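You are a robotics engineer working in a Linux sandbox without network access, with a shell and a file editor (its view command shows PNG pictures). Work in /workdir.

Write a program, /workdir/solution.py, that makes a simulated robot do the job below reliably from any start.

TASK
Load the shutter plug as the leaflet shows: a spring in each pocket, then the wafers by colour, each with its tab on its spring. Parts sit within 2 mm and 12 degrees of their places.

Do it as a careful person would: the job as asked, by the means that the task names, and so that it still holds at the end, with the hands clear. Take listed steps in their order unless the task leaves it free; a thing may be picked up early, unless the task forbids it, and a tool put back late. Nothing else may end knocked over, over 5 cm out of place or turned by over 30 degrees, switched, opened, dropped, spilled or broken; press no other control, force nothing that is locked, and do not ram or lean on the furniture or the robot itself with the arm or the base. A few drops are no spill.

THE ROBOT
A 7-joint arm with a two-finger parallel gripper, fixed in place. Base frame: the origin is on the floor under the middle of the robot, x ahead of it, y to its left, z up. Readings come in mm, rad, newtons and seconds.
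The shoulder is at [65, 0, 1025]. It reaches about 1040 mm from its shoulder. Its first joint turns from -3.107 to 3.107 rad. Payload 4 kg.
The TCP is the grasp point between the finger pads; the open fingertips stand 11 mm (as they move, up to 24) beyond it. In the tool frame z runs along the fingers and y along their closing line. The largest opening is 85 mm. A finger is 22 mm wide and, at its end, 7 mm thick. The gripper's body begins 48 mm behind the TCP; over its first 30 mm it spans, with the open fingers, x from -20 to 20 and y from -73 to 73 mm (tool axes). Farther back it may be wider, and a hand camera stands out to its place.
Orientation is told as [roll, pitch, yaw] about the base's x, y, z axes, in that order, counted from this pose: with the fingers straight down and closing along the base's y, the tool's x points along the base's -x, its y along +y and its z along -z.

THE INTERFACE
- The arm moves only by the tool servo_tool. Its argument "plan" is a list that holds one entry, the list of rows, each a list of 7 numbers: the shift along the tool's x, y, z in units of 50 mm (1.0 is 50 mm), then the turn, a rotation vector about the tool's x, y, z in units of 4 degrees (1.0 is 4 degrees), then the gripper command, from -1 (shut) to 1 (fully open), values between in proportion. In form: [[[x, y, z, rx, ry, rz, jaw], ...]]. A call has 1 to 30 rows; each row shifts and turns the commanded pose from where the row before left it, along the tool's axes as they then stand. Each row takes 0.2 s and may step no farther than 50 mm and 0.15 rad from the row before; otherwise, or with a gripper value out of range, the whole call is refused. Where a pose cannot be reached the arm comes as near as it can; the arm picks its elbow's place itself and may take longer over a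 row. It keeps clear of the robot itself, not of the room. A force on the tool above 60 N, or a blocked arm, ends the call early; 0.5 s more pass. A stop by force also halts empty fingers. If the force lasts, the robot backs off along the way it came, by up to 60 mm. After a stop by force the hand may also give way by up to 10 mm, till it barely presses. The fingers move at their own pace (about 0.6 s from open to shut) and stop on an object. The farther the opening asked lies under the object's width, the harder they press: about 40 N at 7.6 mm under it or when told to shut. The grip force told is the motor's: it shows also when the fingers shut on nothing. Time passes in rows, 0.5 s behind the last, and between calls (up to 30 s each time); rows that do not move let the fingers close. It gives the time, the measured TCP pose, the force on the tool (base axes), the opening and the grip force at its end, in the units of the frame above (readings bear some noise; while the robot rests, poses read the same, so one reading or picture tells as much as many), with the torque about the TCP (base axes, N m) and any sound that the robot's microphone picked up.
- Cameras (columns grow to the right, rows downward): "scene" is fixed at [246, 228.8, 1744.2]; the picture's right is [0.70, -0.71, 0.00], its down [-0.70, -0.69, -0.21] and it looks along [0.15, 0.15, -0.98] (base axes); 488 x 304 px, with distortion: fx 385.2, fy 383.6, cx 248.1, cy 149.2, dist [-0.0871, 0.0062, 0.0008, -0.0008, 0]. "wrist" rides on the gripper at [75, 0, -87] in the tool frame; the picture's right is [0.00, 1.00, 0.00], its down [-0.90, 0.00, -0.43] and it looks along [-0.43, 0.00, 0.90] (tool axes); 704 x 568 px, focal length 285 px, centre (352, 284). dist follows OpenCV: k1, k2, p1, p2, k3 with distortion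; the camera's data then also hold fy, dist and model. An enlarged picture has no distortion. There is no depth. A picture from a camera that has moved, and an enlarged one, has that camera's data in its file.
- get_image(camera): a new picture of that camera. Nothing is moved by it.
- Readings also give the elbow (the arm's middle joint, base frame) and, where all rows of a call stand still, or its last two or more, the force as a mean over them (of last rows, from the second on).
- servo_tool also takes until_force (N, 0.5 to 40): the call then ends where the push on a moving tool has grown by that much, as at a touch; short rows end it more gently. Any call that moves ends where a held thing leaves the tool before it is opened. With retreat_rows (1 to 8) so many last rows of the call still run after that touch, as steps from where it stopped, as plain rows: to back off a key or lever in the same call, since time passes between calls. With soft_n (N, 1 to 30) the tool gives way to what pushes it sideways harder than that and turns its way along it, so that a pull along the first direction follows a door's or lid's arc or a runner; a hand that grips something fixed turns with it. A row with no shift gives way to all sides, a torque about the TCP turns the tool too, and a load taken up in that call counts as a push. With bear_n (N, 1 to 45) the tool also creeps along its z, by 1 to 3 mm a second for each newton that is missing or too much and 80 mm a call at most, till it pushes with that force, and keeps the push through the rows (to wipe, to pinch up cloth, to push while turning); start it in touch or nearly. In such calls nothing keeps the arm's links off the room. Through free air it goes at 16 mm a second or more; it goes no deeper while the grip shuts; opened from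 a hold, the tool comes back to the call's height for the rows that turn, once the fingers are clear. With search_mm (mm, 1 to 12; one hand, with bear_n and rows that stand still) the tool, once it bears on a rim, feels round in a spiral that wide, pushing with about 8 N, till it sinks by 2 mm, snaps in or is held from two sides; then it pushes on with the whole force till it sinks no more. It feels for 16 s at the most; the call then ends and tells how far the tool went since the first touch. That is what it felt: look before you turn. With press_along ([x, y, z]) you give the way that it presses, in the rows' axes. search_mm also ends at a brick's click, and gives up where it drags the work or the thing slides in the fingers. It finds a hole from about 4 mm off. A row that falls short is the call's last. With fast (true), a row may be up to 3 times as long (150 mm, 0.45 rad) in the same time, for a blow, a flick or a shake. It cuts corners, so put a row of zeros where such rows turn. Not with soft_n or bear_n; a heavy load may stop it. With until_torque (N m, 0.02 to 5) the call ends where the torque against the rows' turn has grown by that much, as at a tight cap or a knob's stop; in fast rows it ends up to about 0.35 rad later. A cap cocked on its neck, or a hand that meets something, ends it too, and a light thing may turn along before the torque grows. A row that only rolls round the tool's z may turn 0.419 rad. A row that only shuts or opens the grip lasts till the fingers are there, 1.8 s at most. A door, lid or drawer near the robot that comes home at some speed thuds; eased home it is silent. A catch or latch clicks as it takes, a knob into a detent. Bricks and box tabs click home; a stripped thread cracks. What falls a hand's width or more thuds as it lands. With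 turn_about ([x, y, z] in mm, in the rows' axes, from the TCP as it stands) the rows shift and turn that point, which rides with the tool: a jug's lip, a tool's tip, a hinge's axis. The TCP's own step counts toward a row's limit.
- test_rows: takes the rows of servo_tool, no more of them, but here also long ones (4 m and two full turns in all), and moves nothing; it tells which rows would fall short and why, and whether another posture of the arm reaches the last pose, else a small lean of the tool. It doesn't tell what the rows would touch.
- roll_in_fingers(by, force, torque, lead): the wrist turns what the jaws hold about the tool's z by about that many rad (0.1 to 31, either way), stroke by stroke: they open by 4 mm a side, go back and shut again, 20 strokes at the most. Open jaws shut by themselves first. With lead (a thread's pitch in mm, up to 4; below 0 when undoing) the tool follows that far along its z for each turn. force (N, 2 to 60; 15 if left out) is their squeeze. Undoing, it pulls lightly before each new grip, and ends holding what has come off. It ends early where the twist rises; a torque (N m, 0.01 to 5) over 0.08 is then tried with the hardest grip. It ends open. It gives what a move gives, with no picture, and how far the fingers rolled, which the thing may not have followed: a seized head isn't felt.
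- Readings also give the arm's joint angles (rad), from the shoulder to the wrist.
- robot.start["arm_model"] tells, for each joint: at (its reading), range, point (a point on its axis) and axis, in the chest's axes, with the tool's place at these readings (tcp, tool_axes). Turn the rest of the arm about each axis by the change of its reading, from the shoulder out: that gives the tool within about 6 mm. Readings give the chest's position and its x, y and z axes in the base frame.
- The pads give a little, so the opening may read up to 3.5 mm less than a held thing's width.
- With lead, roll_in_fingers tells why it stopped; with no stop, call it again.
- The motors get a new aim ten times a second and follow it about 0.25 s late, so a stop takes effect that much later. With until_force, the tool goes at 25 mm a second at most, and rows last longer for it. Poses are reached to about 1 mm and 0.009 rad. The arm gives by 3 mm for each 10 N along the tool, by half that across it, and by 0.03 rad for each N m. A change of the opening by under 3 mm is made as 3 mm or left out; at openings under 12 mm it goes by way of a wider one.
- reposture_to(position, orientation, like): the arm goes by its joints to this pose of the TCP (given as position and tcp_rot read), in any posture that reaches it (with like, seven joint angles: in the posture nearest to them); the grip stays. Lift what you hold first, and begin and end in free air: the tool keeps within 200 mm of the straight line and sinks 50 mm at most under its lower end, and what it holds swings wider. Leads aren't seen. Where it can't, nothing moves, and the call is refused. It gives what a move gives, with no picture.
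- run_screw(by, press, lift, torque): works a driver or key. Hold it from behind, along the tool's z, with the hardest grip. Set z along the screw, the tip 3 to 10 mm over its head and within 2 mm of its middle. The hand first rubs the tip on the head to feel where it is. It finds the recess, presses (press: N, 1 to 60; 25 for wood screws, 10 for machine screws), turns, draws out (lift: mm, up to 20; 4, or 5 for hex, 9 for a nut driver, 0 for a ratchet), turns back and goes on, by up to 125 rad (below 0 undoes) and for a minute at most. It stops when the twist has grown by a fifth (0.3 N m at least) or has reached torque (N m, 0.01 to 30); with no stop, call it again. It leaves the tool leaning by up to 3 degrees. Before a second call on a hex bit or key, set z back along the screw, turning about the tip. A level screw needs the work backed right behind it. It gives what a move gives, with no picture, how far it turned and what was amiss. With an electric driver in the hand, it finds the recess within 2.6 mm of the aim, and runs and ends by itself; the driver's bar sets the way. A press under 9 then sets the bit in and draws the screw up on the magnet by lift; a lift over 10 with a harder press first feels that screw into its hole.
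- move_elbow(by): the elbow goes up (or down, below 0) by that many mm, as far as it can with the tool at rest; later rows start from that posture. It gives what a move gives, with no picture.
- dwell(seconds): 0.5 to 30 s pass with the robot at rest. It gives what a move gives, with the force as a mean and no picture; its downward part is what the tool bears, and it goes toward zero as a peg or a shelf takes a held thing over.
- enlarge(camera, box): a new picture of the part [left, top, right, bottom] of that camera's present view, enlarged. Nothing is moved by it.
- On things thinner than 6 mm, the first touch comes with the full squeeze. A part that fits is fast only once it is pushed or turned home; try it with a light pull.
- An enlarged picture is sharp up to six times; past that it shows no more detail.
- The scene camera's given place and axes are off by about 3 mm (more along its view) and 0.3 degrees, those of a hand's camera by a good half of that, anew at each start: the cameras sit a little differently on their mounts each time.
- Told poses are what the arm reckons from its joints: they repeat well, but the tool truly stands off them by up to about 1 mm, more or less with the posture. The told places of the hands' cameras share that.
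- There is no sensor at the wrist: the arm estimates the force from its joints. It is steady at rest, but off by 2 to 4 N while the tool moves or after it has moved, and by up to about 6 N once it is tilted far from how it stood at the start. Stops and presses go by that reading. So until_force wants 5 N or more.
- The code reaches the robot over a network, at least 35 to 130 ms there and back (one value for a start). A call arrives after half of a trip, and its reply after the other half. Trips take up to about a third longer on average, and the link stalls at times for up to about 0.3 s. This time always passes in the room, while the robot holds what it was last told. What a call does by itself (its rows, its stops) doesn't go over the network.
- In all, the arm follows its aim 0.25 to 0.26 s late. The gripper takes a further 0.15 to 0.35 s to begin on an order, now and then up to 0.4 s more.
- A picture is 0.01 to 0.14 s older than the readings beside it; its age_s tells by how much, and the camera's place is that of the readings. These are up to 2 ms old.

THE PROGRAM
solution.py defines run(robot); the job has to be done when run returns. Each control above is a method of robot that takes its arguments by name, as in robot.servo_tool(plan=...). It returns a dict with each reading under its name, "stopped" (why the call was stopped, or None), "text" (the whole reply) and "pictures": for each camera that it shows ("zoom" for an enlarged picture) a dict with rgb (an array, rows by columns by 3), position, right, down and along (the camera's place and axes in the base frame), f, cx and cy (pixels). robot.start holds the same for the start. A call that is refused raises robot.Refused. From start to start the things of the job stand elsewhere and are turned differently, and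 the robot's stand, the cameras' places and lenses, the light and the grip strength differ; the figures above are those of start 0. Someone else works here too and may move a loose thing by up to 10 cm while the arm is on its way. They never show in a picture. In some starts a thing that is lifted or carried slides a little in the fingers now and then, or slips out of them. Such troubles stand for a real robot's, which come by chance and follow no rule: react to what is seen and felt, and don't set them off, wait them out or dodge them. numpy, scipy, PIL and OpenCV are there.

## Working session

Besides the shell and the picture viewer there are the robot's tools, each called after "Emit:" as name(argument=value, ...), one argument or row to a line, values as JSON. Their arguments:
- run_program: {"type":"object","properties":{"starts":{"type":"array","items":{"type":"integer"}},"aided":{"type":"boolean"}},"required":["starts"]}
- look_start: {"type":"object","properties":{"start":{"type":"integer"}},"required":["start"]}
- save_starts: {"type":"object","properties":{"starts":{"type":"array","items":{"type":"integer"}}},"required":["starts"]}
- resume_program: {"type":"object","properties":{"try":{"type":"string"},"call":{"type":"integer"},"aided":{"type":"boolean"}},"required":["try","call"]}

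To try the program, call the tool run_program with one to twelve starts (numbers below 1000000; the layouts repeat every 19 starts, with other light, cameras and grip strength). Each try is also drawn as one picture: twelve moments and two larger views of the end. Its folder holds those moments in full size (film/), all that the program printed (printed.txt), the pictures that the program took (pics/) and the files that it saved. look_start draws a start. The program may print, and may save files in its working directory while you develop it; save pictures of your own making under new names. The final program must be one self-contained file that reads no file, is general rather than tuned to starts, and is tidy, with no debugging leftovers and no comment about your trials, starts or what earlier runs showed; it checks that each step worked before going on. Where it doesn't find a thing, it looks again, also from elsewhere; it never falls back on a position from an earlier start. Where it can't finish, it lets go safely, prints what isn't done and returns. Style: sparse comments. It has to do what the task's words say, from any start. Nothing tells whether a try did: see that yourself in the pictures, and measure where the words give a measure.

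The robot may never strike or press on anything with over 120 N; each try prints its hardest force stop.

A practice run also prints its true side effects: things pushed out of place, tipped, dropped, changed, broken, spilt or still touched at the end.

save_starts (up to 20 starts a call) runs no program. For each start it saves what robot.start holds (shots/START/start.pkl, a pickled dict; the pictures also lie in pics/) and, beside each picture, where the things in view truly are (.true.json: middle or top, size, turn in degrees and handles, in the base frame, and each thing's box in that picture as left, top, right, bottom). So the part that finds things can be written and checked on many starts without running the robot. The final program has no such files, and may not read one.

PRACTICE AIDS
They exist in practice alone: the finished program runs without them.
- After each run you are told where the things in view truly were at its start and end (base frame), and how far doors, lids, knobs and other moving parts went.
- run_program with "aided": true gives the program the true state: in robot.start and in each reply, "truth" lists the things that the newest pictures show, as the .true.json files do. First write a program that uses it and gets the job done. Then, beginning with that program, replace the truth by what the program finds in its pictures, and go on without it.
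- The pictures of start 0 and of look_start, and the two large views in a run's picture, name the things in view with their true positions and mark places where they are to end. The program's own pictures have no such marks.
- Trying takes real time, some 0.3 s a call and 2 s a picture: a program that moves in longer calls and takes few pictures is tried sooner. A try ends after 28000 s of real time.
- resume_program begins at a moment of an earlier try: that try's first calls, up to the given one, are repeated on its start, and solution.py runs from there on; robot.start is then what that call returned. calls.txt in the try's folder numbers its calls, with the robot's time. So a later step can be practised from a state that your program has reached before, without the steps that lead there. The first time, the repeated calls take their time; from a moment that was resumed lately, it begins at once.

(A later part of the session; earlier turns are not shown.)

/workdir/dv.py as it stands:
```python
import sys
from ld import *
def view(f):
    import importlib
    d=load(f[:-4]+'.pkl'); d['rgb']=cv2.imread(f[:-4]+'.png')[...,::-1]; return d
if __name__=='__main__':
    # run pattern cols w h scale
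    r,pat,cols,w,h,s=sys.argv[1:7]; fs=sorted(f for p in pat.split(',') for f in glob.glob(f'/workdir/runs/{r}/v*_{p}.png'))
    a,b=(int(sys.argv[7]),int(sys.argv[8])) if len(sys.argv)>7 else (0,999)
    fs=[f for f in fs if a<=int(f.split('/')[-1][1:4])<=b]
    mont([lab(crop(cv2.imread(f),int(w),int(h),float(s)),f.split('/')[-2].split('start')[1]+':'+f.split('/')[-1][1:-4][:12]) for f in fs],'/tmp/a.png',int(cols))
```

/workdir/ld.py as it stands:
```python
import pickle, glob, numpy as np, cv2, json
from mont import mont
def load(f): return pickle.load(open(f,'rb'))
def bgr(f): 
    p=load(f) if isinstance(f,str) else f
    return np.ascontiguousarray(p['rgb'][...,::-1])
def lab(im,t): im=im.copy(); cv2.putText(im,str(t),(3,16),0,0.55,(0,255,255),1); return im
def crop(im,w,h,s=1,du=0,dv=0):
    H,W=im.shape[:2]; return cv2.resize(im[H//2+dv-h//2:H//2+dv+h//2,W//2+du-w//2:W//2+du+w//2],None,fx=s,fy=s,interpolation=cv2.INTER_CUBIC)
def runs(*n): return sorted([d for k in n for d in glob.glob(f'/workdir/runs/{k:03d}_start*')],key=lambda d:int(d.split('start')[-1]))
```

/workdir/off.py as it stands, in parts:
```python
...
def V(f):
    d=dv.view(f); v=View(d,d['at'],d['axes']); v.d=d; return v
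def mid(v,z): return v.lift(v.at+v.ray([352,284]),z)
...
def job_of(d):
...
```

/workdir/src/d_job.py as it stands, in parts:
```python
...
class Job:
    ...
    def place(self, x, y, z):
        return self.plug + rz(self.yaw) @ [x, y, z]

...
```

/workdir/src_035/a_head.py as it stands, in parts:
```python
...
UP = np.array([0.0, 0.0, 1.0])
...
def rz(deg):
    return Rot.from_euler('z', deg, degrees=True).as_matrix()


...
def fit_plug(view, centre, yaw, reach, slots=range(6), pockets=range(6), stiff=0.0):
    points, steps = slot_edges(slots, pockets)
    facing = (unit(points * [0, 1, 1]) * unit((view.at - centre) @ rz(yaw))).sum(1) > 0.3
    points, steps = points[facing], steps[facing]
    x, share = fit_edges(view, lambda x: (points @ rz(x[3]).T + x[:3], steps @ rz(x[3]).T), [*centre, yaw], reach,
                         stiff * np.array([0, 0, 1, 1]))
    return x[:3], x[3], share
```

View /tmp/a.png

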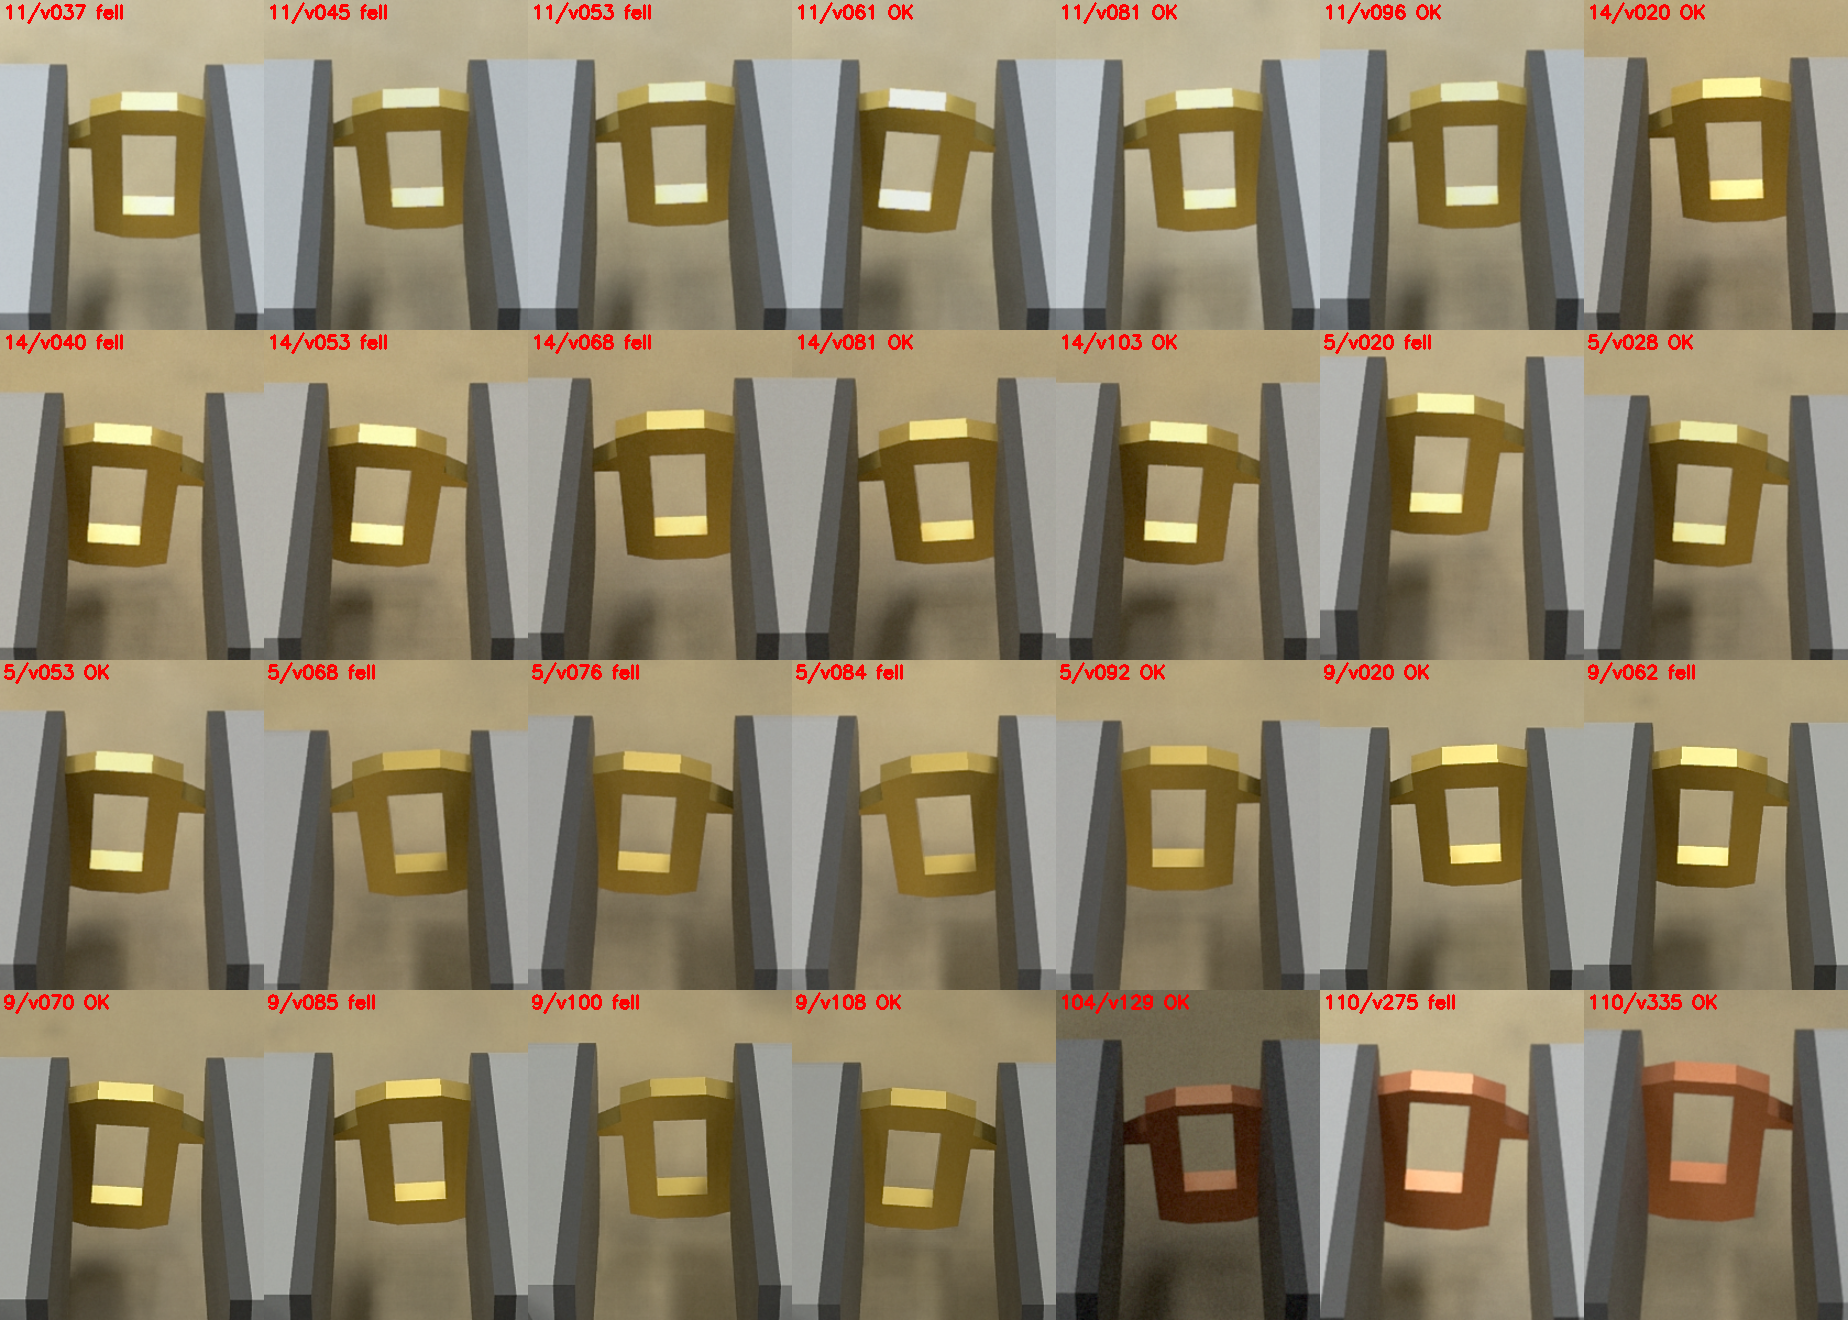

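```bash
cd /workdir && cat > t9.py <<'EOF'
from off import *
import time
for d in sorted(glob.glob('runs/036_*')):
    if not glob.glob(d+'/*_slots.png'): continue
    j=job_of(d); opn=list(range(6)); name=None; res=[]; plug=j.plug.copy()
    for i,l in enumerate(j.log):
        m=re.search(r'v\d+_slots',l)
        if m:
            v=V(f'{d}/{m.group()}.png'); c=mid(v,j.plug[2]+9)-9*UP
            t=time.time()
            a=max((fit_plug(v,j.place(s,0,0),j.yaw,12,opn,stiff=20.) for s in range(-14,9,2)),key=lambda f:f[2])
            t1=time.time()
            b=max((fit_plug(v,j.place(s,0,0),j.yaw,0,opn,stiff=20.) for s in np.arange(-14,9,1.)),key=lambda f:f[2])
            t2=time.time()
            e=max((fit_plug(v,j.place(s,0,0),j.yaw,0,[],stiff=20.) for s in np.arange(-14,9,1.)),key=lambda f:f[2])
            print(d[-3:],m.group(),len(opn),*[f'{((f[0]-j.plug)@rz(j.yaw))[:2]} {f[2]:.2f} |' for f in (a,b,e)],round(t1-t,1),round(t2-t1,1))
        if l.startswith('tabs'): st=eval(l[5:]); opn=[k for k in range(6) if st[k] is None]
        if l.startswith('pressed') and float(l.split()[1])<1.6 and opn: opn=opn[1:]
EOF
python3 t9.py
```

```text
100 v045_slots 6 [0.74 0.37] 0.99 | [0.74 0.37] 0.99 | [0.74 0.37] 0.99 | 0.5 0.7
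100 v056_slots 5 [0.72 0.38] 1.00 | [0.72 0.38] 1.00 | [0.71 0.39] 1.00 | 0.4 0.8
100 v062_slots 4 [0.47 0.34] 0.99 | [0.46 0.34] 0.99 | [0.46 0.34] 0.98 | 0.4 0.7
100 v068_slots 3 [0.44 0.4 ] 0.91 | [0.44 0.4 ] 0.91 | [0.43 0.4 ] 0.85 | 0.4 0.7
100 v074_slots 2 [0.62 0.47] 0.90 | [0.62 0.47] 0.90 | [0.62 0.47] 0.86 | 0.3 0.6
100 v080_slots 1 [-0.4   0.59] 0.83 | [-0.4   0.59] 0.82 | [-0.4  0.6] 0.78 | 0.3 0.6
100 v086_slots 0 [-0.74 -0.71] 0.27 | [-3.82 -0.79] 0.28 | [-3.82 -0.79] 0.28 | 0.4 0.6
101 v031_slots 6 [-0.    0.03] 0.97 | [-0.    0.03] 0.97 | [0.   0.04] 0.92 | 0.4 0.7
101 v043_slots 5 [-0.11 -0.14] 0.98 | [-0.11 -0.14] 0.98 | [-0.11 -0.13] 0.96 | 0.4 0.8
101 v049_slots 4 [-0.28 -0.03] 0.98 | [-0.28 -0.03] 0.98 | [-0.27 -0.02] 0.94 | 0.4 0.5
101 v054_slots 4 [-0.15 -0.09] 0.97 | [-0.15 -0.09] 0.97 | [-0.14 -0.09] 0.94 | 0.4 0.7
101 v075_slots 3 [-0.7  -0.28] 0.96 | [-0.7  -0.28] 0.96 | [-0.69 -0.27] 0.93 | 0.4 0.6
101 v081_slots 2 [-0.46 -0.3 ] 0.94 | [-0.46 -0.3 ] 0.95 | [-0.46 -0.29] 0.93 | 0.4 0.6
101 v091_slots 2 [-1.18  0.28] 0.27 | [-1.67  0.13] 0.30 | [-0.86  0.12] 0.30 | 0.4 0.7
102 v031_slots 6 [-1.37  0.27] 0.96 | [-1.37  0.27] 0.96 | [-1.36  0.27] 0.91 | 0.4 0.8
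102 v042_slots 5 [-1.06  0.43] 0.96 | [-1.06  0.43] 0.96 | [-1.05  0.43] 0.93 | 0.4 0.7
102 v048_slots 4 [-1.08  0.17] 0.96 | [-1.08  0.17] 0.96 | [-1.07  0.17] 0.93 | 0.4 0.7
102 v054_slots 3 [-1.2   0.23] 0.95 | [-1.21  0.23] 0.96 | [-1.2   0.23] 0.93 | 0.3 0.7
102 v060_slots 2 [-0.25  0.19] 0.98 | [-0.25  0.19] 0.97 | [-0.25  0.18] 0.96 | 0.3 0.6
102 v066_slots 1 [-0.05 -0.06] 0.95 | [-0.05 -0.06] 0.95 | [-0.05 -0.06] 0.94 | 0.3 0.6
102 v072_slots 0 [0.21 0.24] 0.96 | [0.21 0.24] 0.96 | [0.21 0.24] 0.96 | 0.3 0.5
103 v055_slots 6 [-0.28  0.62] 0.98 | [-0.28  0.62] 0.98 | [-0.28  0.61] 0.95 | 0.4 0.7
103 v066_slots 5 [-0.11  0.72] 0.96 | [-0.12  0.71] 0.96 | [ 0.18 -0.72] 0.30 | 0.5 0.7
103 v072_slots 4 [-0.25  0.66] 0.95 | [-0.25  0.66] 0.95 | [-0.84 -0.71] 0.30 | 0.4 0.8
103 v078_slots 3 [0.19 0.47] 0.92 | [0.19 0.47] 0.92 | [0.19 0.47] 0.86 | 0.4 0.7
103 v084_slots 2 [-0.29  0.56] 0.93 | [-0.3   0.56] 0.93 | [-0.3   0.56] 0.90 | 0.4 0.7
103 v090_slots 1 [-0.47  0.4 ] 0.91 | [-0.47  0.4 ] 0.91 | [-0.46  0.4 ] 0.90 | 0.3 0.7
103 v096_slots 0 [-0.85  0.42] 0.87 | [-0.85  0.42] 0.87 | [-0.85  0.42] 0.87 | 0.3 0.6
104 v030_slots 6 [0.21 0.53] 0.95 | [0.21 0.53] 0.95 | [0.21 0.53] 0.88 | 0.4 0.9
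104 v041_slots 5 [0.5  0.28] 0.95 | [0.5  0.28] 0.95 | [0.49 0.29] 0.89 | 0.4 0.9
104 v047_slots 4 [0.71 0.44] 0.91 | [0.71 0.44] 0.91 | [0.71 0.44] 0.83 | 0.5 0.8
104 v053_slots 3 [1.12 0.31] 0.88 | [1.12 0.31] 0.89 | [1.11 0.32] 0.82 | 0.5 0.7
104 v059_slots 2 [0.83 0.32] 0.88 | [0.84 0.32] 0.88 | [0.83 0.32] 0.82 | 0.4 0.7
104 v064_slots 2 [0.93 0.4 ] 0.87 | [0.93 0.4 ] 0.87 | [0.92 0.41] 0.83 | 0.4 0.8
104 v086_slots 2 [0.98 0.17] 0.87 | [0.98 0.17] 0.87 | [0.98 0.17] 0.81 | 0.4 0.7
104 v109_slots 2 [1.06 0.22] 0.88 | [1.06 0.22] 0.88 | [1.06 0.22] 0.83 | 0.4 0.7
104 v120_slots 2 [0.76 0.25] 0.88 | [0.76 0.25] 0.88 | [0.75 0.25] 0.83 | 0.4 0.7
104 v136_slots 1 [0.84 0.24] 0.89 | [0.84 0.24] 0.89 | [0.84 0.25] 0.87 | 0.4 0.8
104 v144_slots 0 [0.64 0.59] 0.83 | [0.64 0.59] 0.83 | [0.64 0.59] 0.83 | 0.3 0.6
105 v031_slots 6 [-0.45  0.28] 0.97 | [-0.45  0.28] 0.97 | [-0.45  0.28] 0.94 | 0.5 0.9
105 v042_slots 5 [-0.74  0.37] 0.95 | [-0.74  0.37] 0.95 | [-0.75  0.38] 0.91 | 0.4 0.7
105 v048_slots 4 [-0.81  0.3 ] 0.93 | [-0.81  0.3 ] 0.93 | [-0.82  0.3 ] 0.87 | 0.4 0.7
105 v054_slots 3 [-6.18  0.49] 0.83 | [-6.18  0.49] 0.83 | [-6.16  0.5 ] 0.72 | 0.4 0.6
105 v060_slots 2 [-12.52   0.18] 0.81 | [-12.52   0.18] 0.81 | [-12.5    0.18] 0.76 | 0.4 0.5
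105 v066_slots 1 [-12.29  -1.05] 0.34 | [-12.26   0.16] 0.85 | [-12.25   0.16] 0.82 | 0.3 0.6
105 v072_slots 0 [ 0.72 -1.09] 0.27 | [-12.25   0.19] 0.83 | [-12.25   0.19] 0.83 | 0.3 0.5
106 v029_slots 6 [0.2  0.48] 0.95 | [0.2  0.48] 0.95 | [0.19 0.48] 0.88 | 0.3 0.6
106 v040_slots 5 [0.28 0.35] 0.93 | [0.28 0.35] 0.93 | [0.27 0.35] 0.86 | 0.4 0.6
106 v046_slots 4 [0.17 0.46] 0.96 | [0.17 0.46] 0.96 | [0.16 0.46] 0.93 | 0.3 0.6
106 v052_slots 3 [0.18 0.12] 0.92 | [0.18 0.12] 0.92 | [0.17 0.12] 0.87 | 0.3 0.5
106 v058_slots 2 [0.01 0.18] 0.90 | [0.01 0.18] 0.90 | [0.01 0.18] 0.88 | 0.2 0.5
106 v064_slots 1 [0.19 0.12] 0.90 | [0.19 0.12] 0.90 | [0.19 0.12] 0.88 | 0.3 0.5
106 v070_slots 0 [0.18 0.36] 0.85 | [0.18 0.36] 0.85 | [0.18 0.36] 0.85 | 0.3 0.5
106 v118_slots 0 [-12.88   0.06] 0.56 | [0.13 0.12] 0.84 | [0.13 0.12] 0.84 | 0.3 0.5
110 v092_slots 6 [-0.88 -0.15] 0.94 | [-0.88 -0.15] 0.94 | [-0.87 -0.15] 0.89 | 0.3 0.6
110 v102_slots 6 [-0.66  0.07] 0.93 | [-0.66  0.07] 0.93 | [-0.66  0.07] 0.88 | 0.3 0.6
110 v110_slots 6 [-0.57  0.19] 0.95 | [-0.57  0.19] 0.95 | [-0.57  0.18] 0.88 | 0.4 0.6
110 v164_slots 6 [-0.69  0.08] 0.94 | [-0.69  0.08] 0.94 | [-0.69  0.09] 0.88 | 0.4 0.6
110 v218_slots 6 [-0.7   0.09] 0.95 | [-0.7   0.09] 0.95 | [-0.69  0.09] 0.89 | 0.4 0.7
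110 v256_slots 6 [-1.03  0.16] 0.95 | [-1.03  0.16] 0.95 | [-1.03  0.15] 0.88 | 0.3 0.6
110 v285_slots 6 [-0.73  0.11] 0.93 | [-0.73  0.11] 0.93 | [-0.72  0.11] 0.88 | 0.3 0.6
110 v293_slots 6 [-0.93  0.27] 0.94 | [-0.93  0.27] 0.94 | [-0.93  0.27] 0.88 | 0.4 0.7
110 v312_slots 6 [-1.01  0.34] 0.94 | [-1.01  0.34] 0.95 | [-1.01  0.34] 0.88 | 0.4 0.7
110 v342_slots 5 [-0.62 -0.07] 0.92 | [-0.61 -0.07] 0.92 | [-0.62 -0.07] 0.86 | 0.3 0.6
110 v349_slots 4 [-0.54  0.18] 0.91 | [-0.54  0.18] 0.92 | [-0.54  0.18] 0.85 | 0.3 0.6
110 v356_slots 3 [-0.56  0.21] 0.89 | [-0.56  0.21] 0.89 | [-0.54  0.22] 0.86 | 0.3 0.6
110 v362_slots 2 [-13.47   0.02] 0.63 | [-0.47  0.05] 0.90 | [-0.47  0.05] 0.86 | 0.3 0.5
110 v374_slots 1 [-0.59 -0.95] 0.32 | [-0.5   0.23] 0.83 | [-0.49  0.23] 0.80 | 0.3 0.5
110 v422_slots 1 [-0.89 -1.  ] 0.32 | [-0.76  0.13] 0.84 | [-0.75  0.13] 0.82 | 0.3 0.4
110 v481_slots 1 [-0.72 -1.01] 0.29 | [-0.62  0.18] 0.84 | [-0.6   0.18] 0.80 | 0.3 0.5
110 v531_slots 1 [-0.92 -0.99] 0.32 | [-0.61  0.08] 0.81 | [-0.6   0.08] 0.78 | 0.4 0.5
110 v574_slots 1 [-0.86 -1.14] 0.31 | [-0.77  0.04] 0.83 | [-0.76  0.05] 0.81 | 0.3 0.4
110 v627_slots 1 [-0.68 -1.07] 0.33 | [-0.6   0.12] 0.83 | [-0.59  0.12] 0.80 | 0.3 0.6
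111 v041_slots 6 [-1.34  0.48] 0.96 | [-1.34  0.48] 0.96 | [-1.33  0.48] 0.92 | 0.4 0.8
111 v053_slots 6 [-1.23  0.54] 0.96 | [-1.23  0.54] 0.96 | [-1.23  0.54] 0.90 | 0.4 0.7
111 v060_slots 5 [-1.53  0.86] 0.96 | [-1.52  0.12] 0.55 | [-0.87 -0.57] 0.30 | 0.4 0.8
111 v067_slots 4 [-1.01  0.58] 0.97 | [-1.01  0.58] 0.97 | [-1.01  0.57] 0.95 | 0.4 0.7
111 v074_slots 3 [-0.74  0.5 ] 0.92 | [-0.74  0.5 ] 0.92 | [-0.74  0.49] 0.87 | 0.3 0.6
111 v080_slots 2 [-0.61  0.61] 0.89 | [-0.61  0.61] 0.89 | [-0.61  0.62] 0.84 | 0.3 0.6
111 v087_slots 1 [-0.87  0.47] 0.85 | [-0.88  0.47] 0.85 | [-0.87  0.47] 0.82 | 0.3 0.6
111 v093_slots 0 [-0.56  0.44] 0.83 | [-0.56  0.44] 0.83 | [-0.56  0.44] 0.83 | 0.3 0.6
```

```bash
cd /workdir && wc -l src/*.py && cat src/a_head.py
```

```text
  164 src/a_head.py
  413 src/b_see.py
  201 src/c_arm.py
  779 src/d_job.py
   24 src/x_drop.py
   30 src/x_grip.py
   17 src/x_lie.py
   28 src/x_prop.py
   46 src/x_sq.py
   74 src/x_test.py
   27 src/z_dev.py
 1803 total
"""Loads the shutter plug: six springs into the pockets, then six wafers by colour."""
from itertools import product

import cv2
import numpy as np
from scipy.ndimage import distance_transform_edt, gaussian_filter1d, map_coordinates
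from scipy.optimize import least_squares
from scipy.spatial import cKDTree
from scipy.spatial.transform import Rotation as Rot

FLIP = np.diag([-1.0, 1.0, -1.0])
UP = np.array([0.0, 0.0, 1.0])
CAM_AT = np.array([75.1, 0.0, -87.9])
CAM_AXES = np.array([[0, 1, 0], [-0.9025, 0, -0.4307], [-0.4307, 0, 0.9025]]).T
TIP = 24.0


def rz(deg):
    return Rot.from_euler('z', deg, degrees=True).as_matrix()


def down(yaw, lean=0.0):
    return rz(yaw) @ FLIP @ Rot.from_euler('y', lean, degrees=True).as_matrix()


def wrap(deg):
    return (deg + 180) % 360 - 180


def unit(v):
    return v / np.linalg.norm(v, axis=-1, keepdims=True)


def blur(img, sigma):
    return cv2.GaussianBlur(img, (0, 0), sigma)


class View:
    """A picture with its camera's place."""

    def __init__(self, pic, at, axes):
        self.rgb = pic['rgb'].astype(np.float32)
        self.grey = self.rgb.mean(2)
        self.f = np.array([pic['f'], pic.get('fy', pic['f'])])
        self.c = np.array([pic['cx'], pic['cy']]) - 0.5
        self.at, self.axes = np.asarray(at, float), axes

    def px(self, points):
        q = (np.asarray(points) - self.at) @ self.axes
        return self.c + self.f * q[..., :2] / np.maximum(q[..., 2:], 1e-3)

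    def ray(self, uv):
        return self.axes @ np.append((np.asarray(uv) - self.c) / self.f, 1.0)

    def lift(self, point, z):
        """The point at height z on the line of sight through the given one."""
        return self.at + (point - self.at) * (z - self.at[2]) / (point[2] - self.at[2])

    def sample(self, points, img=None):
        uv = self.px(points).astype(np.float32)
        return cv2.remap(self.rgb if img is None else img, uv[..., 0], uv[..., 1], cv2.INTER_LINEAR,
                         borderMode=cv2.BORDER_REPLICATE)

    def inside(self, points, margin=0):
        uv = self.px(points)
        return ((uv >= margin) & (uv < np.array(self.grey.shape[::-1]) - 1 - margin)).all(-1)


def edge_offsets(img, uv, normal, span):
    """Where brightness rises most steeply along each normal, and how steeply."""
    t = np.arange(-span, span + 0.01, 0.5)
    line = uv[:, None] + normal[:, None] * t[None, :, None]
    side = normal[:, None, ::-1] * [-1, 1]
    profile = np.mean([map_coordinates(img, (line + k * side).T[::-1], order=1, mode='nearest').T
                       for k in (-2, -1, 0, 1, 2)], axis=0)
    rise = gaussian_filter1d(profile, 2, axis=1, order=1, mode='nearest') * 2
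    k, i = np.clip(rise.argmax(1), 1, len(t) - 2), np.arange(len(uv))
    a, b, c = rise[i, k - 1], rise[i, k], rise[i, k + 1]
    return t[k] + 0.5 * np.clip(0.5 * (a - c) / np.minimum(a - 2 * b + c, -1e-9), -1, 1), b


def fit_edges(view, model, x, reach, stiff=0.0, light=None):
    """Fits model(x) -> (edge points, steps toward their bright side); x[:3] is a shift.

    Returns x and the share of the points that lie on an edge.
    """
    img = np.log((view.grey if light is None else light) + 12)

    def shown(x):
        points, steps = model(x)
        uv = view.px(points)
        return uv, unit(view.px(points + 0.02 * steps) - uv)

    x = np.array(x, float)
    if reach:
        gy, gx = (np.clip(g, -0.04, 0.04) for g in np.gradient(blur(img, 2.5)))
        uv, normal = shown(x)
        shifts = np.mgrid[-reach:reach + 1:3, -reach:reach + 1:3].reshape(2, -1).T
        u, v = np.clip(uv.round().astype(int) + shifts[:, None], 0, np.array(img.shape[::-1]) - 1).T
        best = shifts[(gx[v, u].T @ normal[:, 0] + gy[v, u].T @ normal[:, 1]).argmax()]
        depth = (model(x)[0].mean(0) - view.at) @ view.axes[:, 2]
        x[:3] += view.axes[:, :2] @ (best / view.f) * depth
    start = x.copy()
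    for span in (9, 5, 3):
        uv, normal = shown(x)
        off, rise = edge_offsets(img, uv, normal, span)
        seen = (rise > 0.015) & view.inside(model(x)[0], 3)
        if seen.sum() < 12:
            return x, 0.0
        goal = uv + normal * off[:, None]
        misfit = lambda x: ((view.px(model(x)[0]) - goal) * normal).sum(1)[seen]
        x = least_squares(lambda x: np.append(misfit(x), stiff * (x - start)), x, loss='cauchy', f_scale=0.7).x
    return x, float((abs(misfit(x)) < 1.2).sum() / len(seen))


def find_mount(pic):
    """The hand camera's true place in the tool frame, from the side faces of the shut fingers."""
    rows = []
    for s in (-1, 1):
        rows += [(s * 5.7, z, -s, 0) for z in np.arange(-11, 6, 0.5)]
        rows += [(s * 5.7, z, s, 0) for z in np.arange(14, 20, 0.5)]
        rows += [(s * y, -13.35, 0, 1) for y in np.arange(1.6, 5.3, 0.2)]
        rows += [(s * y, 20.7, 0, 1) for y in np.arange(0.02, 0.5, 0.025)]
    rows = np.array(rows)
    points, steps = np.insert(rows[:, :2], 0, 11, axis=1), np.insert(rows[:, 2:], 0, 0, axis=1)
    model = lambda x: (points * [1, 1 + x[3] / 5.7, 1] + x[:3], steps)
    view = View(pic, CAM_AT, CAM_AXES)
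    x, share = max((fit_edges(view, model, [-d / 2, 0, d, 0], 90) for d in (0, -3, 3)), key=lambda fit: fit[1])
    return CAM_AT - x[:3], share


PITCH, PLUG_R, POCKET_Y, AXIS_HEIGHT, SPRING_TOP = 6.5, 11.0, 7.8, 36.0, 10.2


def side_of(slot):
    return 1 if slot % 2 == 0 else -1


def slot_edges(slots, pockets):
    """Rims of these slots and pockets in the plug's frame: x from the blue end, y to the first pocket."""
    rows = []
    for slot in slots:
        x, s = (slot - 2.5) * PITCH, side_of(slot)
        for y in np.arange(-5.5, 5.3, 0.5):
            rows.append((x - s * 1.3, s * y, -s, 0))
            if abs(y) > 3.9:
                rows.append((x + s * 1.3, s * y, s, 0))
        rows += [(x + d, -s * 6.05, 0, -s) for d in (-0.7, -0.35, 0, 0.35, 0.7)]
    for slot in pockets:
        x, s = (slot - 2.5) * PITCH, side_of(slot)
        for a in np.radians(np.arange(-130, 131, 10)):
            rows.append((x + 2.3 * np.sin(a), s * (POCKET_Y + 2.3 * np.cos(a)), np.sin(a), s * np.cos(a)))
    x, y, nx, ny = np.array(rows).T
    z = np.sqrt(PLUG_R ** 2 - y ** 2)
    return np.stack([x, y, z], 1), np.stack([nx, ny, -ny * y / z], 1)


def fit_plug(view, centre, yaw, reach, slots=range(6), pockets=range(6), stiff=0.0):
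    points, steps = slot_edges(slots, pockets)
    facing = (unit(points * [0, 1, 1]) * unit((view.at - centre) @ rz(yaw))).sum(1) > 0.3
    points, steps = points[facing], steps[facing]
    x, share = fit_edges(view, lambda x: (points @ rz(x[3]).T + x[:3], steps @ rz(x[3]).T), [*centre, yaw], reach,
                         stiff * np.array([0, 0, 1, 1]))
    return x[:3], x[3], share
```

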